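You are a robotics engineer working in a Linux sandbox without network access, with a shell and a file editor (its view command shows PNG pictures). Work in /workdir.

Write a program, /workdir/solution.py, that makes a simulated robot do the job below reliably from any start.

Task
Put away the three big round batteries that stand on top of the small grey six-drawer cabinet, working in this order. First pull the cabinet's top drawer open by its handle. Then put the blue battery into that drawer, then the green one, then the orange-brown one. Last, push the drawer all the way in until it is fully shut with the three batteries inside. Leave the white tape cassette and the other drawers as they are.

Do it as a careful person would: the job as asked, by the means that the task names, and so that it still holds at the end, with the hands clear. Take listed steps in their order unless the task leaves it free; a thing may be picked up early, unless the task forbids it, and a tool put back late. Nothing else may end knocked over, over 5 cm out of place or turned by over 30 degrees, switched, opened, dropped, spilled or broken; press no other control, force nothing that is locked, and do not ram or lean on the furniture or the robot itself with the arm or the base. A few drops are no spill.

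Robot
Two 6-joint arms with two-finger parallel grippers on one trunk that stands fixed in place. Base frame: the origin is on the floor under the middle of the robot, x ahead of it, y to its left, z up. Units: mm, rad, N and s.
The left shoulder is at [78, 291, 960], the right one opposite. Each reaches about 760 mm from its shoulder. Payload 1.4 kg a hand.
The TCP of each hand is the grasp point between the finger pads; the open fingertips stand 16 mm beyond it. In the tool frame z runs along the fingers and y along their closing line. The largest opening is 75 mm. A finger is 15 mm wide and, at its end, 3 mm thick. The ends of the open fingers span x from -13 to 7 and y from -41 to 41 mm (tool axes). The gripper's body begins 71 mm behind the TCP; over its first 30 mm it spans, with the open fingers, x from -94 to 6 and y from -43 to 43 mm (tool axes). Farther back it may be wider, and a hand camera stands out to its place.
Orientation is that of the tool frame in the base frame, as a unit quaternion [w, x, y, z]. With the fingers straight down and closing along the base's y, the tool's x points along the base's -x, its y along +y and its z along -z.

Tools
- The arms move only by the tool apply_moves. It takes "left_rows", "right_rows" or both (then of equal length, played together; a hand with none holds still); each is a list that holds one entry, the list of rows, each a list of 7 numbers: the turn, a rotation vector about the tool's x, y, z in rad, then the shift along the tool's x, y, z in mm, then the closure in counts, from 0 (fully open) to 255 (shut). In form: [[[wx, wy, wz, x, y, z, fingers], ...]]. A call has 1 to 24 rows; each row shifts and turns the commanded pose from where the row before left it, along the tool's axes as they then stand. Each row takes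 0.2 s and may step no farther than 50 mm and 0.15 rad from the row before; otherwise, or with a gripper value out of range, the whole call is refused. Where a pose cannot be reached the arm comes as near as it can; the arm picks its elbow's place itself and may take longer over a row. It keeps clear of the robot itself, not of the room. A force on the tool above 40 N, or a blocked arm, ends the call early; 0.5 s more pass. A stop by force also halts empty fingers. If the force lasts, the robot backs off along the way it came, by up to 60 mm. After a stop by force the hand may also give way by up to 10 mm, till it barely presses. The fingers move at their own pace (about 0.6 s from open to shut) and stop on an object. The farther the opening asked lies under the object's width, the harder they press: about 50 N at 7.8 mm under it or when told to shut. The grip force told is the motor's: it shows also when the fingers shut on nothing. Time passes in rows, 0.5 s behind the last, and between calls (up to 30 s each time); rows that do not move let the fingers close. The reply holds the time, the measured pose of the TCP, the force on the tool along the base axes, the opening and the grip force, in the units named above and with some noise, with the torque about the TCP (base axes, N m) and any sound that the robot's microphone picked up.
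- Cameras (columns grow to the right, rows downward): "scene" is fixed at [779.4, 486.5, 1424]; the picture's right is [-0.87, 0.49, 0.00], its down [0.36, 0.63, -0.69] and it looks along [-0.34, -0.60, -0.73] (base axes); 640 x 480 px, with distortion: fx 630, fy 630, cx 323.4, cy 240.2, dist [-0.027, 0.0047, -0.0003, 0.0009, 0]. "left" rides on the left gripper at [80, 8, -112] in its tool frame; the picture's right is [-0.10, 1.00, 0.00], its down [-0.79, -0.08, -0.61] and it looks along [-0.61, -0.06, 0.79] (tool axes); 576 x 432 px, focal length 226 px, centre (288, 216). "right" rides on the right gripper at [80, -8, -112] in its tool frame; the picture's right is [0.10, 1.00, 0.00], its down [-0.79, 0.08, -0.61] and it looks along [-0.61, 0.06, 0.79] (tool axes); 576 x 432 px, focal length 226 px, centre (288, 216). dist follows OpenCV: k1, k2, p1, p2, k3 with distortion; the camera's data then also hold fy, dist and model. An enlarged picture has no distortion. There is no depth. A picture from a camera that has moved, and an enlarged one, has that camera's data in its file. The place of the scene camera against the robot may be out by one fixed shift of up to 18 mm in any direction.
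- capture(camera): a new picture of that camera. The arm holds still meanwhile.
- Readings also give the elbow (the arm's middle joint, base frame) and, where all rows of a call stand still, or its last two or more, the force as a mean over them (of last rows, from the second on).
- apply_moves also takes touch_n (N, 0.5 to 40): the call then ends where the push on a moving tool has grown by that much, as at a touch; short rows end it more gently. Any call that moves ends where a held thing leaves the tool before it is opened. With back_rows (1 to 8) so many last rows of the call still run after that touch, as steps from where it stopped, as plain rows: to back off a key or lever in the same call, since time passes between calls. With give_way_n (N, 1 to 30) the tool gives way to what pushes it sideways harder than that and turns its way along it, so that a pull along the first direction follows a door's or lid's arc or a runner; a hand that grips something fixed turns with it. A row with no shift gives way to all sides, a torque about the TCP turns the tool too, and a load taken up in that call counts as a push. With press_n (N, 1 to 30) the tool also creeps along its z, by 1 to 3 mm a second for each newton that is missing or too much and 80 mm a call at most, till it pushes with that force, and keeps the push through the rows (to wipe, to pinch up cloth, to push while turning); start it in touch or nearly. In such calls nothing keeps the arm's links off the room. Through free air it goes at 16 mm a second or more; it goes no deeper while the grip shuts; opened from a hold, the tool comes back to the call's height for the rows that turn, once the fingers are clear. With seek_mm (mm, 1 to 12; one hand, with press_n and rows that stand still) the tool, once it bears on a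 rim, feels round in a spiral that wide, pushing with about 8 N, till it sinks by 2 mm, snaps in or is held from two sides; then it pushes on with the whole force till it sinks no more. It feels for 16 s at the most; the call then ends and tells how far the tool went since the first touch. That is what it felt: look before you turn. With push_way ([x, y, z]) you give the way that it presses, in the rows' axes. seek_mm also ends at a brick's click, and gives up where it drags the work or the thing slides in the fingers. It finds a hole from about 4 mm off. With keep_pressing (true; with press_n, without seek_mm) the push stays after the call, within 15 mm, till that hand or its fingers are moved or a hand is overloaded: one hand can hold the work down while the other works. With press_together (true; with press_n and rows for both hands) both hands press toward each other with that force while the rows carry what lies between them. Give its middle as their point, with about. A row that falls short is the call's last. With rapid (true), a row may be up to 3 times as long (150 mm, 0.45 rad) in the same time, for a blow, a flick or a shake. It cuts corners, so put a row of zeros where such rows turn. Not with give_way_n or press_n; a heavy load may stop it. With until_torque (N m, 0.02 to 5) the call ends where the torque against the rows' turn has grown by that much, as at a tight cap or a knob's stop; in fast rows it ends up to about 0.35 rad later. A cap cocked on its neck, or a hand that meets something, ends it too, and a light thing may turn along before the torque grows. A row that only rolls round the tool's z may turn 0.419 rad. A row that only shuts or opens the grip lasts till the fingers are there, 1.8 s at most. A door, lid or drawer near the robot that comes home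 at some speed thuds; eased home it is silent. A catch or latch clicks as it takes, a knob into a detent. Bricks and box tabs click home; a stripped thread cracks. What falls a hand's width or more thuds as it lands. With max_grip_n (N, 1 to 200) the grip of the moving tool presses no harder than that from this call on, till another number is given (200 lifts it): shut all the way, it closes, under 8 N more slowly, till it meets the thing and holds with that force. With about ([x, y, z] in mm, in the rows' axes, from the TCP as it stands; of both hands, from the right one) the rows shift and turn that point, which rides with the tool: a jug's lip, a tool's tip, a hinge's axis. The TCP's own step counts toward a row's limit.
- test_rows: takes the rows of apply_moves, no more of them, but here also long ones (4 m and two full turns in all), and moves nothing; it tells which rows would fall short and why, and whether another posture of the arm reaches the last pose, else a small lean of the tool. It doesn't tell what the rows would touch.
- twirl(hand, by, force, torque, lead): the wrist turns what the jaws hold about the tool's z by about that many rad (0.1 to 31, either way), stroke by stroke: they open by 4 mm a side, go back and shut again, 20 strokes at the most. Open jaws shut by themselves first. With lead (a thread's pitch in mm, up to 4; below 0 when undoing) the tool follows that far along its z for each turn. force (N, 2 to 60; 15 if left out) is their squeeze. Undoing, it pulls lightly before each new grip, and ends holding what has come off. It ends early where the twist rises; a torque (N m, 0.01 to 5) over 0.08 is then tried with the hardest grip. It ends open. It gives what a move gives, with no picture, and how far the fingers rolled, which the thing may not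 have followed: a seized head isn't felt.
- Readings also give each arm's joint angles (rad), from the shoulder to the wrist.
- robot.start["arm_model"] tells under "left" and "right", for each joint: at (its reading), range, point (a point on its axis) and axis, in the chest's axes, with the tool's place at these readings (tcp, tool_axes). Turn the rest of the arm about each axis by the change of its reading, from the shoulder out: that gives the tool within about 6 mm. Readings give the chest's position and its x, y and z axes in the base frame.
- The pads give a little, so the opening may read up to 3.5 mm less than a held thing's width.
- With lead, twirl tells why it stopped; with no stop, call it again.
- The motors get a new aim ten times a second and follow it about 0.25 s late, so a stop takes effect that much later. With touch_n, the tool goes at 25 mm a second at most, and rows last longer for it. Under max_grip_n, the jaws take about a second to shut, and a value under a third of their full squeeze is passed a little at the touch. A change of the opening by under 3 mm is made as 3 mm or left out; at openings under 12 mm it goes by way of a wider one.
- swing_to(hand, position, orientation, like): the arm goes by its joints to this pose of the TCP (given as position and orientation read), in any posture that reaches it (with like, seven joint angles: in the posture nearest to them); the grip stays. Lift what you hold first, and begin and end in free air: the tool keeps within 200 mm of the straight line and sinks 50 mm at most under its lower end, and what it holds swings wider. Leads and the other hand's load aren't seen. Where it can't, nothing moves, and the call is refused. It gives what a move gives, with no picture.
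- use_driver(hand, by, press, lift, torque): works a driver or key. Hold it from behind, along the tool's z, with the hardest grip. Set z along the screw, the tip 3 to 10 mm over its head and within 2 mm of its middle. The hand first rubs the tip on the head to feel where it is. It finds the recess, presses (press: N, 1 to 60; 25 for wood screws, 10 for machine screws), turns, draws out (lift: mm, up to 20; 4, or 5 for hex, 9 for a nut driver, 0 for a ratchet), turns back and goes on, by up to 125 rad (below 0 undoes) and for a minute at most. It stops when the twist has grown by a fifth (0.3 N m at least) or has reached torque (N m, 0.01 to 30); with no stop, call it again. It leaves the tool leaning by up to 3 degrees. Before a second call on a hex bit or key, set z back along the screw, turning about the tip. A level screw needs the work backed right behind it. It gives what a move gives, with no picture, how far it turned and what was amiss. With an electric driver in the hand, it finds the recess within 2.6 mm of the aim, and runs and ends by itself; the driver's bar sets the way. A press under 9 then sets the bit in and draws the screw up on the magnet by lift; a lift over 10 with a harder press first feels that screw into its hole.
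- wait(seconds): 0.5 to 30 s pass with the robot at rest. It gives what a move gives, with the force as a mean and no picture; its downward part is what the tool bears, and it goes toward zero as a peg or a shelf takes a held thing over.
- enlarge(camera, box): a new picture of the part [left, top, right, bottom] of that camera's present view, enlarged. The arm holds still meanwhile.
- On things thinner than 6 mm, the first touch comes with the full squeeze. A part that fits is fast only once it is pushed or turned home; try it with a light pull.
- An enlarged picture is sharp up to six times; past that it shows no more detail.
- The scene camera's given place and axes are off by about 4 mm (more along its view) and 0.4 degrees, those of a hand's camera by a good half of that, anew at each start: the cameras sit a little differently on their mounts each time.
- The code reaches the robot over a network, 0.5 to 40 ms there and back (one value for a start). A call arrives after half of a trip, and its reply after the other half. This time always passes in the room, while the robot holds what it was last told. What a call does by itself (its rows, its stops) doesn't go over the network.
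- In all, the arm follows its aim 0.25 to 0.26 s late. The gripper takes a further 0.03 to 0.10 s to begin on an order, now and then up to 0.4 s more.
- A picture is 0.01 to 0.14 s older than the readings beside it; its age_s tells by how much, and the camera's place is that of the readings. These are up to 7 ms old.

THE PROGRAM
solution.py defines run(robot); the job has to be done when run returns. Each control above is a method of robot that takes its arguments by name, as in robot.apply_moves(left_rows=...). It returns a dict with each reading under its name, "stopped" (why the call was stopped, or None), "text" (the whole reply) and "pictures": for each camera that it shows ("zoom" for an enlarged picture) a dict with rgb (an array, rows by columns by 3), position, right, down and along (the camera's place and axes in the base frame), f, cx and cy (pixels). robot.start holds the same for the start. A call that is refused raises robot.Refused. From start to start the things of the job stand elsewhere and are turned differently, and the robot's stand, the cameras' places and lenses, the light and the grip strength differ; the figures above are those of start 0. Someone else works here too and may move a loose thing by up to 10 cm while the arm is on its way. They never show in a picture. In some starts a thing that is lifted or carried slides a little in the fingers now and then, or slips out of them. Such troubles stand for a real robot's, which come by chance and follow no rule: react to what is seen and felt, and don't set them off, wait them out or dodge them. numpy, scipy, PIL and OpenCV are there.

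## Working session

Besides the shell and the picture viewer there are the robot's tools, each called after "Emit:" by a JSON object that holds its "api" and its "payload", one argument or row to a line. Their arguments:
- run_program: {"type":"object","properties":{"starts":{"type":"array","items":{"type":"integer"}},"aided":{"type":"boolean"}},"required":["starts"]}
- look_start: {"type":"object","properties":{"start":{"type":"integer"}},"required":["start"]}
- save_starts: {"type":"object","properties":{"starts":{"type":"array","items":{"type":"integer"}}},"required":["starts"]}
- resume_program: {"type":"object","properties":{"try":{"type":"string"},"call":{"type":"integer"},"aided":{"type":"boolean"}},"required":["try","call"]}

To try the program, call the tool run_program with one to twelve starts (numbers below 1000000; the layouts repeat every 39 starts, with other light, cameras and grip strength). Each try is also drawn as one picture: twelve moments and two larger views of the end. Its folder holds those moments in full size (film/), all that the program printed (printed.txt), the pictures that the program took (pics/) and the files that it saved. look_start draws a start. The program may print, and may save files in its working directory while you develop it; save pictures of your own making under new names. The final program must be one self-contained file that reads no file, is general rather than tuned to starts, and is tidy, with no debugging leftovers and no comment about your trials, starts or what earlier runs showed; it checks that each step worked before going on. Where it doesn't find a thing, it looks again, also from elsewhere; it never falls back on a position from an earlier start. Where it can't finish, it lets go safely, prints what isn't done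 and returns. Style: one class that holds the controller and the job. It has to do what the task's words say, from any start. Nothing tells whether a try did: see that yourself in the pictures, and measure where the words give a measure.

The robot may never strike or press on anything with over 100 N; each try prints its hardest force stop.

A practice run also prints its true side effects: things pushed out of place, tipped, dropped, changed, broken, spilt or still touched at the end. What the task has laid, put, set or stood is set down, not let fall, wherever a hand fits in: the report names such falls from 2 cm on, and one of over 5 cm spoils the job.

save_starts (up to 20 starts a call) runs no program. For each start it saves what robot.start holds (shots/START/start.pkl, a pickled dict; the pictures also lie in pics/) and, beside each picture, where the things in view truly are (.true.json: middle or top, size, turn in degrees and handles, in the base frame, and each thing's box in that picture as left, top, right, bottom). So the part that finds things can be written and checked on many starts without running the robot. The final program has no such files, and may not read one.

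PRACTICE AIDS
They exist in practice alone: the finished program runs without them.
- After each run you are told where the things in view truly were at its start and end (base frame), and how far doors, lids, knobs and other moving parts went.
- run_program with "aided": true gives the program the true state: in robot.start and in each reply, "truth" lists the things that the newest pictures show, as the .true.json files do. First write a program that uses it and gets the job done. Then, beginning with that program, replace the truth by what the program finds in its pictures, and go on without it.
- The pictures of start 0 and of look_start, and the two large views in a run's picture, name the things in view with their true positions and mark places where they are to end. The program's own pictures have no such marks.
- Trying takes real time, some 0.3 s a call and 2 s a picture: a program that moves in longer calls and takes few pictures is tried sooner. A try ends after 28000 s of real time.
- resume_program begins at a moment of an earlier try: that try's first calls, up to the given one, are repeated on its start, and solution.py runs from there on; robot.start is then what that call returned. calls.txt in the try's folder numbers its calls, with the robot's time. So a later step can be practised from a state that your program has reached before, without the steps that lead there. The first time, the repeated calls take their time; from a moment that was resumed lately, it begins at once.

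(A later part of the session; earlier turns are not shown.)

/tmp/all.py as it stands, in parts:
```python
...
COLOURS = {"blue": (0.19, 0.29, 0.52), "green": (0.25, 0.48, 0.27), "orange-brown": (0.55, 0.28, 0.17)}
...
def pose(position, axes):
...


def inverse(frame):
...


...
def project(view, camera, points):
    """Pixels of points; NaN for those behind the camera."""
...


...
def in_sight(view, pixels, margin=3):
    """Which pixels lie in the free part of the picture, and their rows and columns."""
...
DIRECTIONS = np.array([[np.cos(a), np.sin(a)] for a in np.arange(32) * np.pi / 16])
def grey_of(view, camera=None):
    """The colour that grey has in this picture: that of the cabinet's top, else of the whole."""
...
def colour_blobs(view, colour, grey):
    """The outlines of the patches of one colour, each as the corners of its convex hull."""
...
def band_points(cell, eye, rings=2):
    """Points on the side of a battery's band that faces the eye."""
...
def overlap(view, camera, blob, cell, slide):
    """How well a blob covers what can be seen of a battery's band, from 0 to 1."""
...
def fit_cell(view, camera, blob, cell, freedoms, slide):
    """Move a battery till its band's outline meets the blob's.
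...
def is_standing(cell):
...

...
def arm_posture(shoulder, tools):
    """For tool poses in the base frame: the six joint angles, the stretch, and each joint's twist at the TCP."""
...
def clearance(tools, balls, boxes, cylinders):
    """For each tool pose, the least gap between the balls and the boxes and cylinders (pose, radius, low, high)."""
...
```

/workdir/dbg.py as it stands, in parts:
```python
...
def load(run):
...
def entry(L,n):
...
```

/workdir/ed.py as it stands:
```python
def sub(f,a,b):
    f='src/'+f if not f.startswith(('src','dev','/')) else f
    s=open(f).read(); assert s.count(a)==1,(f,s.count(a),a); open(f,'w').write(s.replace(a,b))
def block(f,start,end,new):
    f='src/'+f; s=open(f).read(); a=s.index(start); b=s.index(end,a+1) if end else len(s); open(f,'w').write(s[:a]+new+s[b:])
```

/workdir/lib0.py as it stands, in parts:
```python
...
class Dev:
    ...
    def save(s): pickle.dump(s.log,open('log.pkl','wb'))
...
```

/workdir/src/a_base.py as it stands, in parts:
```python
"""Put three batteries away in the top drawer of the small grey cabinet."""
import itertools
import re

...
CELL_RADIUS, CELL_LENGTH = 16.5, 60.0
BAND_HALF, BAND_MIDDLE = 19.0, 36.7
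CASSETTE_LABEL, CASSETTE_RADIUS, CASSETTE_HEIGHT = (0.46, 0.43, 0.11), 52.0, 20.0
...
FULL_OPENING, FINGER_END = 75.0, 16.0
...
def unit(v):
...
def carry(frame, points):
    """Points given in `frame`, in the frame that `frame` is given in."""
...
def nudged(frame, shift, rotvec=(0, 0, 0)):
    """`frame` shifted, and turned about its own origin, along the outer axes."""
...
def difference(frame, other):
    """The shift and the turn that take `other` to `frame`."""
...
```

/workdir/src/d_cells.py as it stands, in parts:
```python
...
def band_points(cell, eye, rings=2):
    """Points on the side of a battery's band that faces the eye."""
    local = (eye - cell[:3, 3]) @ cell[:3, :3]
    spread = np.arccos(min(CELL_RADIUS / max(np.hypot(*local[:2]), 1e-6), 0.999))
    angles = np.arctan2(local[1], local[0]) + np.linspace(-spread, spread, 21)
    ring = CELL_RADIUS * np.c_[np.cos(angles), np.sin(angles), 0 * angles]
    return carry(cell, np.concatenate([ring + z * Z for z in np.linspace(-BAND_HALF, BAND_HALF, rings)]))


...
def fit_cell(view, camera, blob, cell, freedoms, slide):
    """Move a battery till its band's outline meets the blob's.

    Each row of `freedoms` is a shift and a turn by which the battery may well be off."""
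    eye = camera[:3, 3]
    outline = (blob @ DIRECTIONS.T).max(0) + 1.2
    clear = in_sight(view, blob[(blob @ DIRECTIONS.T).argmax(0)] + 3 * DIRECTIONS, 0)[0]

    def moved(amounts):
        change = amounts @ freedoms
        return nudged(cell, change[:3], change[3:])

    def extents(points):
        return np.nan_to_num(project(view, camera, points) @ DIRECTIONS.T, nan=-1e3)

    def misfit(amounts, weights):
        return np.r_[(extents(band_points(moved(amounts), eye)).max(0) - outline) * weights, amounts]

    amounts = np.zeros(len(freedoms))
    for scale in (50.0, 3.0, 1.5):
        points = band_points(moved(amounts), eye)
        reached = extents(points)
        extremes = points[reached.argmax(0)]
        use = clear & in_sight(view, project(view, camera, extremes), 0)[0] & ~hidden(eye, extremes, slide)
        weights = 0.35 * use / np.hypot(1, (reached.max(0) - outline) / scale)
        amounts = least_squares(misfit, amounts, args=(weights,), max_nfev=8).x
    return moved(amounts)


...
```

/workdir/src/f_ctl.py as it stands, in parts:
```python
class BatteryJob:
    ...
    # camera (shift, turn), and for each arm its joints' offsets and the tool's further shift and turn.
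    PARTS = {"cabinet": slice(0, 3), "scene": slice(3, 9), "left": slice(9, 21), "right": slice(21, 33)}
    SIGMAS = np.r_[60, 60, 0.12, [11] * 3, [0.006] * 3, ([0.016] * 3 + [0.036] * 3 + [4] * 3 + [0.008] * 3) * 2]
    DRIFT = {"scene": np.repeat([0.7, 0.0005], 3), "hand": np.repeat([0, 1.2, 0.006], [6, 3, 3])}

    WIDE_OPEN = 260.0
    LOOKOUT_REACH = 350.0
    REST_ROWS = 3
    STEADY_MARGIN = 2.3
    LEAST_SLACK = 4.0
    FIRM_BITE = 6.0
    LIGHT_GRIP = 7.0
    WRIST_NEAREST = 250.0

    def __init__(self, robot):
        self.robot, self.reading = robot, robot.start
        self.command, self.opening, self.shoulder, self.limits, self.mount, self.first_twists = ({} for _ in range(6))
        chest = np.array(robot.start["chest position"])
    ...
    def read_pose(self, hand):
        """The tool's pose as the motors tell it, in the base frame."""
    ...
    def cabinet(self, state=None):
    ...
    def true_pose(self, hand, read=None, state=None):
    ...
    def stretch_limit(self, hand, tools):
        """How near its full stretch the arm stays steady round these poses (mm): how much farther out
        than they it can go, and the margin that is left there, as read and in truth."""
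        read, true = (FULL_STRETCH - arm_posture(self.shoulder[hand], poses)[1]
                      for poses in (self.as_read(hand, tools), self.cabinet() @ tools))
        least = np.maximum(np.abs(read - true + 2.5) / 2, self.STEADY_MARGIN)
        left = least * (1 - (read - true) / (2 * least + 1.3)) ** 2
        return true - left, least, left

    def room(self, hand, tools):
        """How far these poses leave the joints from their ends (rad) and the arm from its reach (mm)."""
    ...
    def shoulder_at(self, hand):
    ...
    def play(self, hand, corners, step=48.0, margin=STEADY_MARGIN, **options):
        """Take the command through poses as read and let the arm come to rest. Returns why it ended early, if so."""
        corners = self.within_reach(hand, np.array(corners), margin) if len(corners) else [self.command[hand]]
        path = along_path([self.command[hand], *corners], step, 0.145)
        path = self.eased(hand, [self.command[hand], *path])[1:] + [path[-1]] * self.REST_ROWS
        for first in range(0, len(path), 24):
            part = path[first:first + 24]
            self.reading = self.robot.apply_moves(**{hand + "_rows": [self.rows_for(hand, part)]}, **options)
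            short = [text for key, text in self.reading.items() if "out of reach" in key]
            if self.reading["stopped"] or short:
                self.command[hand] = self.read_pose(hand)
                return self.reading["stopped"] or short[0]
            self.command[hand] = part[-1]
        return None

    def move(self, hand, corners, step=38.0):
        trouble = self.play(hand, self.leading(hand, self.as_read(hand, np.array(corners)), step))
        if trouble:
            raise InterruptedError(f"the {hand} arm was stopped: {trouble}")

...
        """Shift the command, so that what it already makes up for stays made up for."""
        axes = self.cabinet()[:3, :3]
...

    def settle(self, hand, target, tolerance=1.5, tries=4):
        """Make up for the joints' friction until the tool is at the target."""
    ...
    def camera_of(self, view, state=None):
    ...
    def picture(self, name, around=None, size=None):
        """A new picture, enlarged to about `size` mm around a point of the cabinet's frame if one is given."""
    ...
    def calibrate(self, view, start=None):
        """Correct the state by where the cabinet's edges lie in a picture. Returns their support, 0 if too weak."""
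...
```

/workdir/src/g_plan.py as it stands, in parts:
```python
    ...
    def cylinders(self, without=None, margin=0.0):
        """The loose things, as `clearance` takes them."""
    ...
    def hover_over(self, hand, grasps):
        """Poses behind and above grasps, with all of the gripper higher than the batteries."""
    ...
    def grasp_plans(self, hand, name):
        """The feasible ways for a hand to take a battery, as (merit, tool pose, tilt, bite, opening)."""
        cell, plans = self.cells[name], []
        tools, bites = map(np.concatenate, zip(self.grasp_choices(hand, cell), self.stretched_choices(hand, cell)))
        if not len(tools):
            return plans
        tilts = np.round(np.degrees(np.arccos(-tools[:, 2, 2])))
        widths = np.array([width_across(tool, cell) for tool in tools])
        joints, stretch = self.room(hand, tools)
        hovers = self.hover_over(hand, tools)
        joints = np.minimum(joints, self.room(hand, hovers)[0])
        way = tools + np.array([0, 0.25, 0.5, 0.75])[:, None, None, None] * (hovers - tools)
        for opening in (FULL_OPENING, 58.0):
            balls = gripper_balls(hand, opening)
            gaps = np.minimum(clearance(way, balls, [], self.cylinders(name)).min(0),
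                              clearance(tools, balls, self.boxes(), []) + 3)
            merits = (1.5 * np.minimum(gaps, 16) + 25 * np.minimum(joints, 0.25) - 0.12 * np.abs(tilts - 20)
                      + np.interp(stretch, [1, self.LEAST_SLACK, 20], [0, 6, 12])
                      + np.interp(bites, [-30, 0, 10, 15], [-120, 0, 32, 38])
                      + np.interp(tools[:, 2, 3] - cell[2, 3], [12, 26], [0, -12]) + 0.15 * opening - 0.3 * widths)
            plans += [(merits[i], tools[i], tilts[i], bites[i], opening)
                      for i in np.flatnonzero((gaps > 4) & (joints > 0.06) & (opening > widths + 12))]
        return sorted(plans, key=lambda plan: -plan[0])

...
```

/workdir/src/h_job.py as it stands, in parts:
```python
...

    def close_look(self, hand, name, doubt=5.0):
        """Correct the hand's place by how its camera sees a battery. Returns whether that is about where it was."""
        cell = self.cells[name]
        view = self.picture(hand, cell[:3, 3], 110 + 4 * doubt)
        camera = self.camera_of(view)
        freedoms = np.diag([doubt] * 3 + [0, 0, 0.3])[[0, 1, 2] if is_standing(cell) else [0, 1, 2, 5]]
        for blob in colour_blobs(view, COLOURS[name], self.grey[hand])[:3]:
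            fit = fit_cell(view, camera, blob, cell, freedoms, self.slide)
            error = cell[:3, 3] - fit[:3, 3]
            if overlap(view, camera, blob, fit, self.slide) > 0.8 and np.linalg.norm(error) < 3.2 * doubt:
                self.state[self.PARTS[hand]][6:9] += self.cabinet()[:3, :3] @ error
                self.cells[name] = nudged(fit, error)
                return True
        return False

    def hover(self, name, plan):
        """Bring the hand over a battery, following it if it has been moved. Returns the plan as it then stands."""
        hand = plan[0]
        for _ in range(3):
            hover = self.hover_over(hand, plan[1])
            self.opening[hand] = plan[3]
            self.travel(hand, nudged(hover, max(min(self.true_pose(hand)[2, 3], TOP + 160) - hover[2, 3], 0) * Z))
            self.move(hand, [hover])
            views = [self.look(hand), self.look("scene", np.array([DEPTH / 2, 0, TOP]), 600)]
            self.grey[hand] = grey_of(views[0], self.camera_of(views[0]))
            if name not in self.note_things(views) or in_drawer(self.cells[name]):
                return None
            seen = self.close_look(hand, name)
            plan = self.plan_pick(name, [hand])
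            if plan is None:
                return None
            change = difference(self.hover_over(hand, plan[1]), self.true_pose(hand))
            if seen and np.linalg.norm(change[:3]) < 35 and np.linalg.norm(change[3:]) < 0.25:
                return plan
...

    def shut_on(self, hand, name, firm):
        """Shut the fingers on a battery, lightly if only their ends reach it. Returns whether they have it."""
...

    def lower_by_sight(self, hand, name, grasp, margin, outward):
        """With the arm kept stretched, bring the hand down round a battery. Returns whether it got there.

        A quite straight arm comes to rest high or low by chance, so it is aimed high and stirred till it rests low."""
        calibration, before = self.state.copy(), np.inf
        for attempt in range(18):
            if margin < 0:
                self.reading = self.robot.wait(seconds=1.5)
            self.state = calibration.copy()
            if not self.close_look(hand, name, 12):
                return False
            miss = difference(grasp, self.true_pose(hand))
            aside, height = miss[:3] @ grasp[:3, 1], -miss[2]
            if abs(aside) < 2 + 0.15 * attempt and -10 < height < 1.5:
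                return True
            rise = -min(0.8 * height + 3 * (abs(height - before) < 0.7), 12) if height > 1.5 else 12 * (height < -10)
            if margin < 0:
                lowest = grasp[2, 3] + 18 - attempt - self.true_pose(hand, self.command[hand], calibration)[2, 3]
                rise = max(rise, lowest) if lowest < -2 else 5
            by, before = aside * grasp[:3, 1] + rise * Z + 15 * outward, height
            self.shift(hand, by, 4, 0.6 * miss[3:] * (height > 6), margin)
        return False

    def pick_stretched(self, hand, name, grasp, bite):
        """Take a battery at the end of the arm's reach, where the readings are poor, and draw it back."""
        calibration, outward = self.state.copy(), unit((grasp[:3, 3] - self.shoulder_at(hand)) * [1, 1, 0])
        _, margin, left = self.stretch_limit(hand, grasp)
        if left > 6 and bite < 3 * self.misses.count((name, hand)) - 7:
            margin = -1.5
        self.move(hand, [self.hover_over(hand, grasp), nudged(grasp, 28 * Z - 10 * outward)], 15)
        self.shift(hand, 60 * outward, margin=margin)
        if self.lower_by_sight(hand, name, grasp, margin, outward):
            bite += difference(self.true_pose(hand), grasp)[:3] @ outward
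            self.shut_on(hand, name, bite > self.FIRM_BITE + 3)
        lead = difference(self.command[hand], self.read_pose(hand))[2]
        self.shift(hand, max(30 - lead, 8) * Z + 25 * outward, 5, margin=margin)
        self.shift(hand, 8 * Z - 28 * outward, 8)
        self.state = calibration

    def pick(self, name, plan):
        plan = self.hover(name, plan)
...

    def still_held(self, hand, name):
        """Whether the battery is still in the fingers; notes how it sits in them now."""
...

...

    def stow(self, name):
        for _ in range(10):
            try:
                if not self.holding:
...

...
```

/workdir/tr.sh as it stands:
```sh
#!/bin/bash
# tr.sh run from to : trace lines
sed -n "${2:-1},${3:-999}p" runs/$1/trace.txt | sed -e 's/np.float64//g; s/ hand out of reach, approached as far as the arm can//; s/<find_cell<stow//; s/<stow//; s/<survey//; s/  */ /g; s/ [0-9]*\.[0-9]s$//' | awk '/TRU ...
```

```bash
cd /workdir; python3 chk.py 027; W=150 ./tr.sh 027_start10 | grep -vE "calibrate|park|travel" | sed -n '24,50p'; W=150 ./tr.sh 027_start11 | grep -vE "calibrate|park|travel|TRUTH" | awk '/pick_stretched/{f=1} f' | head -60
```

```text
027_start1 | OK | ['r70b1S:30.7', 'r32:31.5', 'r38:32.1', 'l44:30.9'] | weak1 F18
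027_start10 | ?? 245.0 [(125, -24, 650, 0), (178, -97, 650, 0), (54, 36, 650, 0)] | [] | weak0 F10 | 50:close_look False | 64:close_look False | 78:close_look False | 92:close_look False | 106:close_look False | 120:close_look False | 134:close_look False | 148:close_look False | 162:close_look False | 176:close_look False
027_start11 | ?? 231.8 [(-47, 47, 545, 0), (-79, -46, 545, 0), (221, -5, 650, 0)] | ['r54:32.2', 'l44:30.1', 'l38:30.4', 'r70b-3S:22.5', 'r70b-2S:24.2', 'r70b-0S:23.0'] | weak0 F21 | 95:shift<put<stow stopped in row 7 (left hand): the held thing left the tool; the comman | 95:still_held False | 222:shift<pick_stretch row 19: the arm is stretched; short by 3.0 mm and 0.0 rad) | 231:shift<lower_by_sig row 2: the arm is stretched; short by 4.0 mm and 0.0 rad) | 237:close_look False | 263:close_look False | 301:close_look False | 369:close_look False | 425:close_look False | 472:close_look False | 492:shift<lower_by_sig row 1: the arm is stretched; short by 4.0 mm and 0.0 rad) | 495:close_look False
027_start16 | OK | ['r54:30.7', 'r70b3S:30.9', 'r18:30.2', 'r70b-1S:29.0', 'r70b5S:32.2', 'r18:30.2'] | weak1 F11 | 175:shift<pick_stretch stopped in row 8 (right hand): the held thing left the tool; the comma | 175:still_held False | 204:move<put<stow stopped in row 7 (right hand): the held thing left the tool; the comma
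46 59.9 l 5 move<hover<pick [ 99.2 -11.8 734.1] F [-4 1 2] w 74.6
 > note_things b[126.1 -25. 651.1] g[177. -97.7 650.1] o[ 54.1 36.4 651.3] cass [230. 0.4 640. ]
 > close_look True [102.4 -15.1 729.4] az -25 tilt 63 s [ 6.1 1. -3.3]
 > plan_pick left [121.3 -22.8 671.6] az -25 tilt 63 bite 10 open 75 room 5 lim [8.3 0.4]
50 63.8 l 10 move<pick [122.2 -22.5 679.7] F [-7 4 3] w 74.6
 > close_look False [122.2 -22.5 679.7] az -25 tilt 63 s [ 6.1 1. -3.3]
 > note_things b[123.6 -25.4 650.1] g[177. -97.5 650.1] o[ 52.8 35.1 650.1] cass [229. 0.7 640. ]
 > plan_pick left [118.9 -22.8 670.7] az -29 tilt 63 bite 10 open 75 room 7 lim [6.5 0.5]
60 77.8 l 5 move<hover<pick [ 98.5 -11.5 734.5] F [-6 2 2] w 74.6
 > note_things b[124.6 -24.7 650.1] g[177.1 -97.6 650.1] o?[ 52.8 35.1 650.1] cass [229.6 0.6 640. ]
 > close_look True [ 96.5 -10.5 732.8] az -29 tilt 63 s [ 1.5 3.6 -2.7]
 > plan_pick left [119.8 -22.4 670.6] az -25 tilt 63 bite 10 open 75 room 6 lim [5.8 0.5]
64 81.6 l 10 move<pick [121.1 -21.1 678.7] F [-8 4 4] w 74.6
 > close_look False [121.1 -21.1 678.7] az -25 tilt 63 s [ 1.5 3.6 -2.7]
 > note_things b[123.7 -25.4 650.1] g[176.6 -97.5 650.1] o[ 52.6 34.5 650.1] cass [228.4 1.1 640. ]
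 > plan_pick left [119. -22.8 670.7] az -29 tilt 63 bite 10 open 75 room 6 lim [5.7 0.5]
74 95.7 l 5 move<hover<pick [ 99. -11. 734.8] F [-7 3 3] w 74.6
 > note_things b[124.7 -24.4 650.1] g[177.2 -97.8 650.1] o?[ 52.6 34.5 650.1] cass [230.3 1.3 640. ]
 > close_look True [ 98.5 -11. 733.2] az -29 tilt 63 s [ 1.6 3.5 -2.6]
 > plan_pick left [119.8 -22.2 670.7] az -25 tilt 63 bite 10 open 75 room 6 lim [5.7 0.5]
78 99.4 l 10 move<pick [120.9 -20.3 678.2] F [-9 3 3] w 74.6
 > close_look False [120.9 -20.3 678.2] az -25 tilt 63 s [ 1.6 3.5 -2.6]
 > note_things b[123.9 -24.9 650.1] g[176.8 -97.9 650.1] o[ 52.6 34.7 650. ] cass [228.3 1.1 640. ]
 > plan_pick left [119.2 -22.3 670.6] az -29 tilt 63 bite 10 open 75 room 6 lim [5.7 0.5]
88 113.1 l 5 move<hover<pick [ 97.9 -10.2 732.2] F [-6 2 2] w 74.6
 > note_things b[124.7 -24.6 650.1] g[177.3 -97.6 650.1] o?[ 52.6 34.7 650. ] cass [229.3 0.9 640. ]
 > close_look True [ 97.4 -9.4 730.6] az -29 tilt 63 s [ 1.7 4. -2.5]
139 169.2 r 8 move<pick_stretched<pick [194.6 -16.2 711.7] F [-6 -2 4] w 74.5
140 172.2 r 12 shift<pick_stretched<pick [212.8 -10.8 704.9] F [ 6 1 -2] w 74.5
 > close_look True [207.7 -10.9 706.5] az 14 tilt 69 s [-1.7 2.9 1.5]
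142 174.2 r 7 shift<lower_by_sight<pick_stretched<pick [207.7 -9.1 702.1] F [-2 -1 2] w 74.5
 > close_look True [207.1 -10.2 703.2] az 15 tilt 70 s [-2.2 1.8 2.6]
144 176.2 r 7 shift<lower_by_sight<pick_stretched<pick [201.5 -10.3 687.4] F [ 0 -1 1] w 74.5
 > close_look True [202.2 -11.2 687.8] az 15 tilt 70 s [-1.5 0.8 3. ]
146 177.9 r 5 shift<lower_by_sight<pick_stretched<pick [203.4 -9.8 688.4] F [ 4 1 -1] w 74.5
 > close_look True [203.5 -9.8 688.4] az 15 tilt 71 s [-1.5 0.8 2.9]
148 179.8 r 6 shift<lower_by_sight<pick_stretched<pick [198.9 -10.3 677.3] F [-1 0 1] w 74.5
 > close_look True [198.1 -10.3 678.1] az 15 tilt 70 s [-2.3 0.8 3.7]
150 181.4 r 4 grip<shut_on<pick_stretched<pick [197.1 -10.7 677.2] F [-4 -2 2] w 44.4
151 183.9 r 4 grip<shut_on<pick_stretched<pick [196.4 -10.7 675.7] F [-2 -1 2] w 22.5
152 185.7 r 4 grip<shut_on<pick_stretched<pick [197.5 -10. 675.5] F [ 3 1 -2] w 75.0
153 188.5 r 11 shift<pick_stretched<pick [202. -8.8 694.1] F [ 7 2 -5] w 75.0
154 191.6 r 13 shift<pick_stretched<pick [167.6 -19.4 690.3] F [-4 -2 0] w 75.0
 > note_things b[-47.5 47.5 546.2] g[-80.4 -47.1 546.1] o[219.2 -6.7 650. ] cass [347.5 0.1 640. ]
 > plan_pick right [196.7 -12.5 681.3] az 15 tilt 70 bite -8 open 75 room -0 lim [ 5.1 22.5]
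163 204.4 r 4 move<hover<pick [174.1 -21.6 751.8] F [-6 -2 2] w 75.0
 > note_things b[-48.5 46.1 546.2] g[-82.1 -48.8 546.2] o[219.8 -4.5 651. ] cass [347.9 0.5 640. ]
 > close_look True [177.5 -21.3 750.8] az 14 tilt 69 s [ 4. 3.2 -0.1]
 > plan_pick right [203.5 -8.8 682.2] az 15 tilt 70 bite -2 open 75 room -0 lim [ 3.4 15.5]
167 207.4 r 8 move<pick_stretched<pick [196.2 -16.6 712.3] F [-7 -2 3] w 75.0
168 210.4 r 12 shift<pick_stretched<pick [214.1 -10.5 705.7] F [ 5 2 -2] w 75.0
 > close_look True [207.9 -11.1 707.4] az 14 tilt 69 s [-2.2 2.6 1.5]
170 212.4 r 7 shift<lower_by_sight<pick_stretched<pick [206.5 -9.6 698.1] F [1 0 0] w 75.0
 > close_look True [205.7 -11.4 699.4] az 14 tilt 70 s [-3. 0.8 2.8]
172 214.5 r 7 shift<lower_by_sight<pick_stretched<pick [199.8 -11.4 684.3] F [-9 -3 4] w 75.0
 > close_look True [199.3 -11.8 685.3] az 15 tilt 70 s [-3.5 0.4 3.8]
174 215.9 r 4 shift<lower_by_sight<pick_stretched<pick [200. -10.4 687.4] F [-5 -2 3] w 75.0
 > close_look True [201.1 -10.1 687.1] az 15 tilt 70 s [-2.3 0.6 3.5]
176 217.6 r 5 shift<lower_by_sight<pick_stretched<pick [200.7 -10.2 683.6] F [ 0 -1 1] w 75.0
 > close_look True [200.1 -10.5 683.6] az 15 tilt 70 s [-2.9 0.4 3.6]
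178 219.2 r 4 grip<shut_on<pick_stretched<pick [198. -10.3 680.1] F [-7 -3 4] w 45.1
179 221.8 r 4 grip<shut_on<pick_stretched<pick [199.1 -8.6 681.8] F [0 0 1] w 24.2
180 223.5 r 4 grip<shut_on<pick_stretched<pick [197.5 -9.1 678.2] F [ 1 0 -2] w 75.0
181 226.1 r 10 shift<pick_stretched<pick [202.1 -7.8 697.8] F [ 3 0 -2] w 75.0
182 229.4 r 14 shift<pick_stretched<pick [171.1 -17.7 696.7] F [-3 0 -1] w 75.0
 > note_things b[-47.7 47.5 546.2] g[-80.4 -47.2 546.1] o[219.6 -6.2 650. ] cass [347.8 0.1 640. ]
 > plan_pick right [197.1 -12.1 681.3] az 15 tilt 70 bite -8 open 75 room -0 lim [ 5. 22.1]
191 242.2 r 4 move<hover<pick [175.3 -21.3 752.9] F [-5 -2 2] w 75.0
 > note_things b[-48.1 46. 546.2] g[-82.1 -49.3 546.2] o[221.1 -4. 650.3] cass [347.9 0.2 640. ]
 > close_look True [179.7 -20.6 750.9] az 14 tilt 69 s [ 5.3 3.7 -1. ]
 > plan_pick right [206.4 -7.9 681.6] az 15 tilt 70 bite -0 open 75 room -0 lim [ 2.6 12.5]
195 245.3 r 8 move<pick_stretched<pick [199.9 -14.9 711.4] F [-8 -3 4] w 75.0
196 248.2 r 12 shift<pick_stretched<pick [214.5 -10.7 698.5] F [ 6 2 -4] w 75.0
 > close_look True [216.8 -7.7 715.7] az 14 tilt 69 s [ 7.6 6.7 16.2]
198 250.3 r 7 shift<lower_by_sight<pick_stretched<pick [217.4 -5.2 714.9] F [-3 0 2] w 75.0
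 > close_look True [206.7 -10.3 701.5] az 14 tilt 70 s [-3.2 1.6 2.7]
200 252.3 r 7 shift<lower_by_sight<pick_stretched<pick [204. -9.5 690.8] F [1 0 1] w 75.0
 > close_look True [204.2 -10.3 691.4] az 15 tilt 71 s [-3. 0.8 3.3]
202 254.2 r 6 shift<lower_by_sight<pick_stretched<pick [197.2 -12.1 672.4] F [ 4 2 -2] w 75.0
 > close_look True [196.5 -12.3 672.5] az 15 tilt 69 s [-3.7 0.6 3.4]
204 255.8 r 4 grip<shut_on<pick_stretched<pick [196.9 -11.8 676.4] F [-6 -2 2] w 45.1
205 258.4 r 4 grip<shut_on<pick_stretched<pick [195.6 -11.6 673.9] F [-3 -3 2] w 23.0
206 260.1 r 4 grip<shut_on<pick_stretched<pick [198.2 -10.5 677.8] F [ 3 1 -1] w 75.0
207 262.7 r 10 shift<pick_stretched<pick [203.1 -9. 697.4] F [ 3 0 -2] w 75.0
208 266.4 r 16 shift<pick_stretched<pick [168.8 -20.3 694.2] F [-5 -2 0] w 75.0
 > note_things b[-47.4 47.4 546.2] g[-80.2 -47.1 546.1] o[219.5 -6.9 650. ] cass [347.6 0.1 640. ]
 > plan_pick right [197.2 -12.7 681.3] az 15 tilt 70 bite -8 open 75 room -0 lim [ 5. 22.1]
```

```bash
cd /workdir; python3 m2.py 027_start10 blue 49 51 65; cat > m8.py <<'E'
from dbg import *
# outline excess of close pictures against the true battery
R=[]
for run in sys.argv[1:]:
  for d in glob.glob(f'runs/{run}*'):
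    L=load(d[5:]); j=L['j']; ns=[e['n'] for e in L['log']]
    for k,e in enumerate(L['log']):
        if e['cam']=='scene' or not e['st'].startswith(('look<hover','look<look_round','close_look<hover')) or 'cells' not in e['truth']: continue
        v,e=entry(L,e['n'])
        if e['st'].startswith('look'):
            if j.calibrate(v)<90: continue
        cam=j.camera_of(v); to=inverse(j.cabinet())@L['C']
        for name in COLOURS:
            if name not in j.cells: continue
            c=j.cells[name]; t=min(e['truth']['cells'],key=lambda t:np.linalg.norm(np.array(t[:3])-c[:3,3]))
            if t[3]>1 or abs(t[2]-650)>1: continue
            tc=pose([t[0],t[1],656.7],np.eye(3))
            for b in colour_blobs(v,COLOURS[name],grey_of(v,cam))[:1]:
                f=fit_cell(v,cam,b,tc,np.diag([25,25,25,0,0,0])[:3],j.slide)
                if overlap(v,cam,b,f,j.slide)<0.92 or not in_sight(v,project(v,cam,band_points(f,cam[:3,3])),6)[0].all(): continue
                D=np.linalg.norm(tc[:3,3]-cam[:3,3]); R.append((D,v['f'],np.linalg.norm(f[:3,3]-cam[:3,3])-D,e['st'][0]=='c',list(COLOURS).index(name)))
R=np.array(R); np.save('/tmp/R.npy',R); px=33*R[:,1]/R[:,0]
for lo,hi in ((10,25),(25,35),(35,50),(50,80),(80,120),(120,200)):
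  for c in range(3):
    k=(px>lo)&(px<=hi)&(R[:,4]==c)
    if k.sum(): print(lo,hi,c,k.sum(),'dist %.0f f %.0f err %.1f +- %.1f  %.1f%%'%(R[k,0].mean(),R[k,1].mean(),np.median(R[k,2]),R[k,2].std(),100*np.median(R[k,2]/R[k,0])))
E
python3 m8.py 027 022
```

```text
80 120 1 12 dist 241 f 742 err -4.5 +- 0.6  -1.8%
80 120 2 3 dist 241 f 753 err -7.1 +- 1.4  -2.9%
120 200 0 14 dist 170 f 754 err -3.1 +- 1.0  -1.8%
120 200 1 7 dist 180 f 795 err -3.5 +- 1.6  -2.0%
120 200 2 17 dist 184 f 813 err -4.2 +- 1.8  -2.4%
```

View /workdir/v/m2.png

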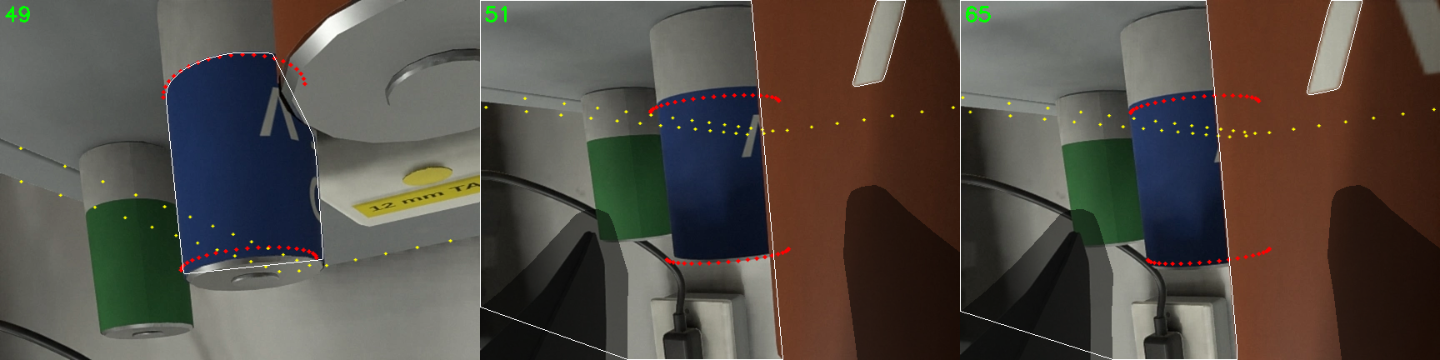

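```bash
cd /workdir; sed -i "s/('look<hover','look<look_round','close_look<hover')/('look','close_look<hover')/; s/j.calibrate(v)<90/j.calibrate(v)<60/; s/overlap(v,cam,b,f,j.slide)<0.92/overlap(v,cam,b,f,j.slide)<0.85/" m8.py; python3 - <<'E'
from ed import *
sub('d_cells.py','.max(0) + 1.2','.max(0) + 0.2')
E
python3 m8.py 027_start1 027_start16 022_start1 ; python3 -c "
from dbg import *
L=load('027_start1'); print({e['st'] for e in L['log']})"
```

```text
10 25 0 33 dist 569 f 362 err 20.7 +- 3.7  3.5%
10 25 1 38 dist 616 f 399 err 20.8 +- 4.1  3.5%
10 25 2 5 dist 363 f 226 err 29.5 +- 3.9  8.4%
25 35 0 3 dist 436 f 341 err 23.0 +- 9.2  4.4%
25 35 1 7 dist 357 f 304 err 18.7 +- 6.1  3.8%
25 35 2 2 dist 265 f 226 err 20.5 +- 1.4  7.7%
35 50 0 2 dist 180 f 226 err 9.5 +- 0.8  5.3%
35 50 1 10 dist 181 f 226 err 6.5 +- 7.9  3.7%
35 50 2 1 dist 174 f 226 err 7.9 +- 0.0  4.5%
80 120 1 23 dist 247 f 759 err -1.5 +- 0.7  -0.6%
80 120 2 5 dist 239 f 756 err -1.7 +- 1.6  -0.7%
120 200 0 21 dist 172 f 761 err -1.7 +- 2.2  -1.0%
120 200 1 8 dist 180 f 797 err -1.4 +- 1.9  -0.8%
120 200 2 19 dist 184 f 814 err -2.9 +- 2.2  -1.7%
{'look<take_handle<shut_drawer', 'look<hover<pick<stow', 'close_look<hover<pick<stow', 'look<put<stow', 'look<take_handle<open_drawer', 'look<look_round<survey<open_drawer', 'close_look<lower_by_sight<pick_stretched<pick<stow', 'look<look_round<survey<find_cell<stow', 'find_cabinet', 'look<look_round<survey<shut_drawer', 'still_held<put<stow', 'close_look<pick<stow'}
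```

```bash
cd /workdir; python3 - <<'E'
from ed import *
sub('d_cells.py','.max(0) + 0.2','.max(0) + 0.9')
sub('a_base.py','BAND_HALF, BAND_MIDDLE = 19.0, 36.7','BAND_RADIUS, BAND_HALF, BAND_MIDDLE = 16.8, 19.3, 36.7')
sub('d_cells.py','min(CELL_RADIUS / max','min(BAND_RADIUS / max')
sub('d_cells.py','ring = CELL_RADIUS * np.c_[np.cos(angles)','ring = BAND_RADIUS * np.c_[np.cos(angles)')
s=open('m8.py').read()
s=s.replace("list(COLOURS).index(name)))","list(COLOURS).index(name),*(np.ptp(b,axis=0)+1.8)/np.ptp(project(v,cam,band_points(f,cam[:3,3])),axis=0),f[2,3]-656.7))")
s=s.replace("100*np.median(R[k,2]/R[k,0])))","100*np.median(R[k,2]/R[k,0])),np.median(R[k,5:],axis=0).round(3).tolist())")
open('m8.py','w').write(s)
E
python3 m8.py 027_start1 027_start16 022_start1
```

```text
10 25 0 25 dist 543 f 349 err 24.0 +- 2.3  4.0% [1.012, 0.942, -13.391]
10 25 1 32 dist 599 f 398 err 21.7 +- 1.8  3.6% [1.021, 0.938, -12.328]
10 25 2 5 dist 363 f 226 err 21.5 +- 3.7  6.1% [1.003, 1.031, -7.359]
25 35 0 2 dist 520 f 399 err 19.2 +- 0.2  3.7% [1.039, 0.942, -13.28]
25 35 1 7 dist 357 f 304 err 15.8 +- 6.3  3.1% [1.031, 0.953, -11.471]
25 35 2 2 dist 265 f 226 err 20.3 +- 1.1  7.6% [0.941, 1.039, -16.04]
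35 50 0 2 dist 180 f 226 err 8.3 +- 0.9  4.6% [1.055, 0.985, -5.956]
35 50 1 10 dist 181 f 226 err 5.6 +- 7.0  3.2% [1.033, 0.98, -3.296]
35 50 2 1 dist 174 f 226 err 7.0 +- 0.0  4.0% [1.022, 0.991, -3.471]
80 120 1 23 dist 247 f 759 err 0.7 +- 0.7  0.3% [0.999, 1.006, 1.151]
80 120 2 5 dist 239 f 756 err 0.3 +- 1.6  0.1% [1.005, 1.007, 1.479]
120 200 0 21 dist 172 f 761 err 0.3 +- 2.3  0.2% [1.01, 1.001, 1.26]
120 200 1 8 dist 180 f 797 err 0.5 +- 1.8  0.3% [1.016, 0.99, -0.436]
120 200 2 19 dist 184 f 814 err -0.9 +- 2.1  -0.5% [1.0, 0.998, 1.323]
```

```bash
cd /workdir; W=120 ./tr.sh 027_start11 | grep -vE "calibrate|park|travel|TRUTH|note_th" | sed 's/<lower_by_sight<pick_stretched<pick//' | awk '/^221 /{f=1} f' | awk '/close_look/{printf "   => %s %s %s %s tilt %s\n",$3,$4,$5,$6,$(NF-5); next} {printf "%s", substr($0,1,75)} /plan_pick|hover|pick_str/{print ""}' | head -90
```

```text
221 282.2 r 8 move<pick_stretched<pick [198. -16.1 713. ] F [-6 -2 3] w 75.
222 286.6 r 22 shift<pick_stretched<pick [219.3 -9.8 712.2] F [-4 -1 3] w 7
   => True [227.6 -5.1 717.4] tilt tilt
225 291.5 r 11 shift [222.5 -5.2 701.7] F [-5 -2 3] w 75.0   => True [225. -5.6 705. tilt tilt
228 295.2 r 5 shift [224.3 -4.9 705.7] F [-3 -1 4] w 75.0   => True [230.6 -3.2 709.6] tilt tilt
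231 298.3 r 5 shift [214.7 -7.6 669.4] F [ 1 0 -4] w 75.0 right: row 2 (row   => True [210.6 -9.5 671.9] tilt tilt
234 303.0 r 10 shift [214.9 -6.1 687.1] F [ 6 2 -4] w 75.0   => True [199.1 -11.1 688.9] tilt tilt
237 306.6 r 5 shift [215.8 -4.2 729.2] F [-2 -1 4] w 75.0   => False [221.9 -1.8 725. tilt 71
240 312.9 r 18 shift<pick_stretched<pick [234.7 1.4 794.1] F [ 2 2 -1] w 75
241 318.3 r 24 shift<pick_stretched<pick [195.7 -10. 765.4] F [ 0 -1 -2] w 
 > plan_pick right [196.8 -12.4 681.3] az 15 tilt 70 bite -9 open 75 room -
249 330.2 r 5 move<hover<pick [179.7 -15.5 775. ] F [-6 -2 3] w 75.0
   => True [182.4 -14.2 773. tilt 73
 > plan_pick right [203.7 -10. 681.1] az 18 tilt 70 bite -3 open 75 room -0
253 333.5 r 9 move<pick_stretched<pick [200.9 -7.1 732.4] F [-6 -1 4] w 75.
254 338.4 r 22 shift<pick_stretched<pick [224.2 0.3 731.7] F [-4 -1 3] w 75
   => True [216.3 0.2 734.1] tilt 73
257 342.1 r 5 shift [216.3 -4.4 732.9] F [-5 -1 4] w 75.0   => True [224.6 -1.3 732.3] tilt 71
260 345.9 r 5 shift [221.4 -4.2 725.2] F [ 3 2 -3] w 75.0   => True [212.6 -7.7 721. tilt 69
263 349.6 r 5 shift [221.8 -5.6 743.4] F [-3 -1 3] w 75.0   => False [224.6 -7.4 730.5] tilt 71
266 355.5 r 16 shift<pick_stretched<pick [236. -4. 799.9] F [-2 0 3] w 75.0
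267 360.8 r 24 shift<pick_stretched<pick [203.7 -14.3 779.2] F [ 7 3 -2] w 
 > plan_pick right [196.2 -12.6 681.3] az 15 tilt 70 bite -9 open 75 room -
275 372.8 r 5 move<hover<pick [179.1 -15.6 773.6] F [-4 -2 4] w 75.0
   => True [182.1 -14.9 772. tilt 73
 > plan_pick right [202.3 -9.2 681.3] az 15 tilt 70 bite -5 open 75 room -0
279 376.1 r 9 move<pick_stretched<pick [201.3 -8.6 733. ] F [-10 -2 5] w 75
280 381.1 r 22 shift<pick_stretched<pick [229.4 0.4 747.3] F [-2 -1 3] w 75
   => True [235. 3.8 736.1] tilt tilt
283 384.8 r 5 shift [218.2 -2.9 694.5] F [ 1 1 -5] w 75.0   => True [211.3 -4.8 710.2] tilt 69
286 388.4 r 5 shift [227. -2.1 753.2] F [-4 -1 4] w 75.0   => True [234.1 0.7 734.2] tilt tilt
289 392.1 r 5 shift [216.4 -5.2 685.7] F [ 3 2 -6] w 75.0   => True [225.7 -2.2 732.4] tilt 71
292 395.8 r 5 shift [215.8 -7.3 705.4] F [ 4 1 -4] w 75.0   => True [207.1 -10.8 702.8] tilt tilt
295 399.5 r 5 shift [215.4 -7.4 721.6] F [-2 0 1] w 75.0   => True [217.5 -8. 722.2] tilt tilt
298 403.2 r 5 shift [210.4 -8.4 703.9] F [ 4 1 -5] w 75.0   => True [208.8 -10.7 706.3] tilt tilt
301 406.9 r 5 shift [220.5 -5.6 736. ] F [-1 -1 4] w 75.0   => False [222.3 -4.2 724.8] tilt 71
304 412.8 r 16 shift<pick_stretched<pick [227.7 -1.8 766.1] F [ 0 0 -2] w 7
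305 418.1 r 24 shift<pick_stretched<pick [202.4 -8.5 772.2] F [ 7 2 -4] w 7
 > plan_pick right [196.3 -12.9 681.3] az 15 tilt 70 bite -9 open 75 room -
313 429.9 r 5 move<hover<pick [180.5 -15.8 775.3] F [-5 -3 2] w 75.0
   => True [182.5 -15.5 773.5] tilt 73
 > plan_pick right [200.3 -9.5 681.3] az 15 tilt 70 bite -5 open 75 room -0
317 433.1 r 9 move<pick_stretched<pick [200.5 -8.8 732.9] F [-7 -3 4] w 75.
318 438.1 r 22 shift<pick_stretched<pick [226.4 -0.7 741.2] F [-3 -1 3] w 7
   => True [228.5 1.4 741. tilt 73
321 441.8 r 5 shift [218.1 -2.9 714.3] F [ 4 2 -4] w 75.0   => True [204.2 -5.9 710.7] tilt tilt
324 445.5 r 5 shift [212.9 -4.7 734. ] F [-4 -1 2] w 75.0   => True [216.4 -3.4 733.6] tilt tilt
327 449.2 r 5 shift [208. -7. 708.2] F [ 2 1 -4] w 75.0   => True [207.5 -7.1 707.9] tilt 69
330 452.9 r 5 shift [210.3 -7.6 713.4] F [ 3 1 -3] w 75.0   => True [208.1 -8.9 714.1] tilt tilt
333 456.6 r 5 shift [218.9 -5.2 743.3] F [-4 0 3] w 75.0   => True [229.6 -1.7 732.2] tilt 73
336 460.2 r 5 shift [216.8 -6. 700.4] F [ 2 1 -4] w 75.0   => True [212.5 -7.4 699.1] tilt 67
339 463.9 r 5 shift [224.5 -3.1 726.6] F [-3 -2 3] w 75.0   => True [233.7 -0.6 727. tilt tilt
342 467.6 r 5 shift [219.3 -4.5 694.4] F [ 2 1 -4] w 75.0   => True [212.4 -8.2 706.3] tilt 68
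345 471.3 r 5 shift [225.1 -2.1 738.6] F [-3 -1 4] w 75.0   => True [231.2 -1.7 727.6] tilt tilt
348 475.0 r 5 shift [219.8 -5.1 701.6] F [ 2 0 -3] w 75.0   => True [207.9 -10.8 699.6] tilt tilt
351 478.7 r 5 shift [216.3 -7. 718.4] F [-3 -1 4] w 75.0   => True [217.7 -6.5 719.4] tilt 71
354 482.4 r 5 shift [219.3 -5.5 725.2] F [-3 -2 2] w 75.0   => True [218.7 -5.4 725.2] tilt 71
357 486.1 r 5 shift [204.4 -8.3 688.4] F [ 4 1 -6] w 75.0   => True [198.3 -10.4 690. tilt tilt
360 489.8 r 5 shift [216.2 -3.9 735.5] F [-2 -1 4] w 75.0   => True [224. -1.2 708.4] tilt s
363 493.6 r 6 shift [221.3 -2.8 700. ] F [0 0 0] w 75.0   => True [228.9 1. 713.7] tilt 71
366 497.3 r 5 shift [214.4 -5.6 678.5] F [ 2 1 -5] w 75.0   => True [208.8 -5.5 703.6] tilt tilt
369 501.0 r 5 shift [224. -1. 740.7] F [-2 0 3] w 75.0   => False [219.6 -5.1 720.4] tilt 71
372 507.1 r 17 shift<pick_stretched<pick [232.3 -1.4 782.8] F [2 1 0] w 75.
373 512.5 r 24 shift<pick_stretched<pick [196. -13.3 762.7] F [ 0 0 -2] w 7
 > plan_pick right [195. -13. 681.3] az 15 tilt 70 bite -10 open 75 room -0
381 524.4 r 5 move<hover<pick [178. -16.1 775.2] F [-6 -2 3] w 75.0
   => True [180.4 -15.7 773.6] tilt s
 > plan_pick right [199.9 -9.6 681.1] az 15 tilt 70 bite -6 open 75 room -0
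385 527.7 r 9 move<pick_stretched<pick [198.1 -8.6 732.6] F [-7 -3 3] w 75.
386 532.6 r 22 shift<pick_stretched<pick [224.2 -1. 735.4] F [-5 -1 3] w 75
   => True [218.8 -1.5 737.1] tilt tilt
389 536.3 r 5 shift [213.8 -3.7 727.1] F [ 3 1 -1] w 75.0   => True [204.7 -4.9 706.4] tilt tilt
392 540.0 r 5 shift [221.1 -1.9 749.2] F [-2 0 3] w 75.0   => True [225.1 -0.2 714.6] tilt 72
395 543.9 r 6 shift [208.4 -7. 670.1] F [ 5 3 -5] w 75.0   => True [214.1 -5.2 719. tilt 68
398 547.6 r 5 shift [230.8 -1.9 765.1] F [-2 0 4] w 75.0   => True [230.8 -2. 728.4] tilt 71
401 551.3 r 5 shift [217.2 -5.8 688.9] F [ 1 0 -2] w 75.0   => True [224. -4.7 720.5] tilt s
404 555.0 r 5 shift [216.3 -6.2 706.6] F [ 4 1 -5] w 75.0   => True [202.7 -12.3 704.6] tilt tilt
407 558.7 r 5 shift [211.7 -8.3 724.4] F [2 0 0] w 75.0   => True [214.6 -8.5 723.9] tilt tilt
410 562.4 r 5 shift [209.4 -7.7 712.2] F [ 2 0 -2] w 75.0   => True [221.7 -4. 737.6] tilt tilt
413 566.2 r 6 shift [211.5 -7.8 709.8] F [0 0 0] w 75.0   => True [216.7 -6.3 707.9] tilt s
416 570.0 r 5 shift [214.5 -5.7 704.3] F [ 4 1 -4] w 75.0   => True [202.5 -9.6 707.2] tilt tilt
419 573.7 r 5 shift [212.8 -5.9 728.7] F [-4 -2 3] w 75.0   => True [218.6 -3.8 728. tilt tilt
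422 577.4 r 5 shift [205.5 -8.1 696.9] F [ 4 1 -5] w 75.0   => True [201.4 -9.1 697. tilt tilt
425 581.1 r 5 shift [217.6 -3.7 734.9] F [-1 0 3] w 75.0   => False [225.9 -0.9 741. tilt s
428 588.2 r 22 shift<pick_stretched<pick [237. 2.6 817.6] F [-3 -1 3] w 75.
429 593.6 r 24 shift<pick_stretched<pick [197.8 -9.8 780.9] F [-4 -2 -2] w 
 > plan_pick right [195.5 -13.1 681.3] az 15 tilt 70 bite -10 open 75 room 
437 605.5 r 5 move<hover<pick [178.1 -15.7 774.6] F [-7 -3 2] w 75.0
   => True [181. -14.8 773. tilt 73
 > plan_pick right [202. -10.6 681.2] az 18 tilt 70 bite -5 open 75 room -0
```

```bash
cd /workdir
python3 - <<'E'
from ed import *
sub('f_ctl.py','least = np.maximum(np.abs(read - true + 2.5) / 2, self.STEADY_MARGIN)','least = np.maximum(np.abs(read - true) / 2 + 0.8, self.STEADY_MARGIN)')
sub('f_ctl.py','''            if self.reading["stopped"] or short:
                self.command[hand] = self.read_pose(hand)
                return self.reading["stopped"] or short[0]
            self.command[hand] = part[-1]
        return None
''','''            if self.reading["stopped"] or short:
                trouble = self.reading["stopped"] or short[0]
                self.command[hand] = self.read_pose(hand)
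                if not self.reading["stopped"]:
                    self.hold_here(hand)
                return trouble
            self.command[hand] = part[-1]
        return None

    def hold_here(self, hand):
        """Set the command to the pose as read; where a row has fallen short, it isn't known."""
        with contextlib.suppress(self.robot.Refused):
            self.reading = self.robot.swing_to(
                hand=hand, position=list(self.reading[hand + "_position"]),
                orientation=list(self.reading[hand + "_orientation"]), like=list(self.reading[hand + "_joint angles"]))
''')
sub('a_base.py','import itertools\n','import contextlib\nimport itertools\n')
sub('f_ctl.py','''    def shift(self, hand, by, step=20.0, rotvec=(0, 0, 0), margin=STEADY_MARGIN):
        """Shift the command, so that what it already makes up for stays made up for."""
        axes = self.cabinet()[:3, :3]
        return self.play(hand, [nudged(self.command[hand], axes @ by, axes @ rotvec)], step, margin)
''','''    def shift(self, hand, by, step=20.0, margin=STEADY_MARGIN):
        """Shift the command, so that what it already makes up for stays made up for."""
        return self.play(hand, [nudged(self.command[hand], self.cabinet()[:3, :3] @ by)], step, margin)

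    def bend_wrist(self, hand, aside, rise, margin):
        """Move the TCP along its closing line and up by the first and the fourth joint, leaving the elbow at rest."""
        path, count = [self.command[hand]], int(np.hypot(aside, rise) // 4) + 1
        for _ in range(count):
            twists = arm_posture(self.shoulder[hand], path[-1])[2][:, [0, 3]]
            angles = np.linalg.solve([path[-1][:3, 1] @ twists[:3], twists[2]], [aside / count, rise / count])
            path.append(nudged(path[-1], *np.split(twists @ angles, 2)))
        self.play(hand, path[1:], margin=margin)
''')
block('h_job.py','    def close_look','    def hover(','''    def hide_others(self, view, camera, name):
        """Take the batteries that stand before this one out of the free part of a picture."""
        eye, covered = camera[:3, 3], np.zeros(view["free"].shape, np.uint8)
        for cell in self.cells.values():
            if np.linalg.norm(cell[:3, 3] - eye) < np.linalg.norm(self.cells[name][:3, 3] - eye) - CELL_RADIUS:
                ring = (CELL_RADIUS + 3) * np.c_[DIRECTIONS, np.zeros(len(DIRECTIONS))]
                rims = [ring + z * Z for z in np.linspace(-BAND_MIDDLE, CELL_LENGTH - BAND_MIDDLE + 3, 8)]
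                pixels = project(view, camera, carry(cell, np.concatenate(rims)))
                pixels = pixels[np.isfinite(pixels).all(1)]
                if len(pixels) > 2:
                    cv2.fillConvexPoly(covered, cv2.convexHull(pixels.astype(np.int32)), 1)
        view["free"] &= covered == 0

    def close_look(self, hand, name, doubt=5.0):
        """Correct the hand's place by how its camera sees a battery. Returns whether that is about where it was."""
        cell = self.cells[name]
        view = self.picture(hand, cell[:3, 3], 110 + 6 * doubt)
        camera = self.camera_of(view)
        self.hide_others(view, camera, name)
        freedoms = np.diag([doubt] * 3 + [0, 0, 0.3])[[0, 1, 2] if is_standing(cell) else [0, 1, 2, 5]]
        for blob in colour_blobs(view, COLOURS[name], self.grey[hand])[:3]:
            fit = fit_cell(view, camera, blob, cell, freedoms, self.slide)
            error = cell[:3, 3] - fit[:3, 3]
            if overlap(view, camera, blob, fit, self.slide) > 0.8 and np.linalg.norm(error) < 3.2 * doubt:
                self.state[self.PARTS[hand]][6:9] += self.cabinet()[:3, :3] @ error
                self.cells[name] = nudged(fit, error)
                return True
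        return False

''')
block('h_job.py','    def lower_by_sight','    def still_held','''    def lower_by_sight(self, hand, name, grasp, margin, outward):
        """With the arm kept stretched, bring the hand down round a battery. Returns whether it got there."""
        calibration, before = self.state.copy(), np.inf
        for attempt in range(14):
            self.reading = self.robot.wait(seconds=0.5 if margin > 0 else 2.0)
            self.state = calibration.copy()
            if not self.close_look(hand, name, 10):
                continue
            miss = self.true_pose(hand)[:3, 3] - grasp[:3, 3]
            aside, height = -miss @ grasp[:3, 1], miss[2]
            if abs(aside) < 2 + 0.15 * attempt and -7 < height < 1.5:
                return True
            drop = min(0.8 * height + 3 * np.sign(height) * (abs(height - before) < 0.7), 14) * (not -7 < height < 1.5)
            if margin > 0 and height > 14:
                self.shift(hand, aside * grasp[:3, 1] - min(drop, height - 9) * Z + 15 * outward, 4, margin)
            else:
                self.bend_wrist(hand, aside, -drop, margin)
            before = height
        return False

    def pick_stretched(self, hand, name, grasp, bite):
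        """Take a battery at the end of the arm's reach, where the readings are poor, and draw it back."""
        calibration, outward = self.state.copy(), unit((grasp[:3, 3] - self.shoulder_at(hand)) * [1, 1, 0])
        _, margin, left = self.stretch_limit(hand, grasp)
        if left > 6 and bite < 3 * len(self.misses) - 7:
            margin = self.LOCKED_MARGIN
        above = nudged(grasp, 32 * Z - 10 * outward, -0.035 * grasp[:3, 1])
        self.move(hand, [self.hover_over(hand, grasp), above], 15)
        self.shift(hand, 60 * outward, margin=margin)
        if self.lower_by_sight(hand, name, grasp, margin, outward):
            bite += difference(self.true_pose(hand), grasp)[:3] @ outward
            self.shut_on(hand, name, bite > self.FIRM_BITE + 2)
        lead = difference(self.command[hand], self.read_pose(hand))[2]
        self.bend_wrist(hand, 0, 40, margin)
        self.shift(hand, max(22 - lead, 0) * Z - 30 * outward, 8)
        self.state = calibration

    def pick(self, name, plan):
        plan, first = self.hover(name, plan), plan
        if plan is not None:
            hand, grasp, bite, self.opening[hand] = plan
            if self.room(hand, grasp)[1] < self.LEAST_SLACK:
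                self.pick_stretched(hand, name, grasp, bite)
            else:
                self.move(hand, [self.hover_over(hand, grasp), nudged(grasp, 6 * Z)], 15)
                if self.close_look(hand, name):
                    self.settle(hand, grasp)
                    self.shut_on(hand, name, True)
        if not self.holding:
            self.misses.append((plan or first)[:2])

''')
sub('h_job.py','''    def stow(self, name):
''','''    def stow(self, name):
        self.misses = []
''')
sub('f_ctl.py','    STEADY_MARGIN = 2.3\n','    STEADY_MARGIN, LOCKED_MARGIN = 2.3, -0.8\n')
sub('g_plan.py','''        for opening in (FULL_OPENING, 58.0):
''','''        sight = np.c_[np.linspace(self.mount[hand][:3, 3], np.zeros(3), 8)[:6], np.zeros(6)]
        worth = 0.4 * np.clip(clearance(tools, sight, [], self.cylinders(name)), -15, 18)
        for missed_hand, missed in self.misses:
            alike = ((tools - missed)[:, :3, :3] ** 2).sum((1, 2)) < 0.06
            worth -= 8 * (missed_hand == hand) * (0.4 + alike) * (np.linalg.norm((missed - cell)[:3, 3]) < 50)
        for opening in (FULL_OPENING, 58.0):
''')
sub('g_plan.py','merits = (1.5 * np.minimum(gaps, 16) + 25','merits = (worth + 1.5 * np.minimum(gaps, 16) + 25')
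E
./build.sh dev
```

```text
(no output)
```

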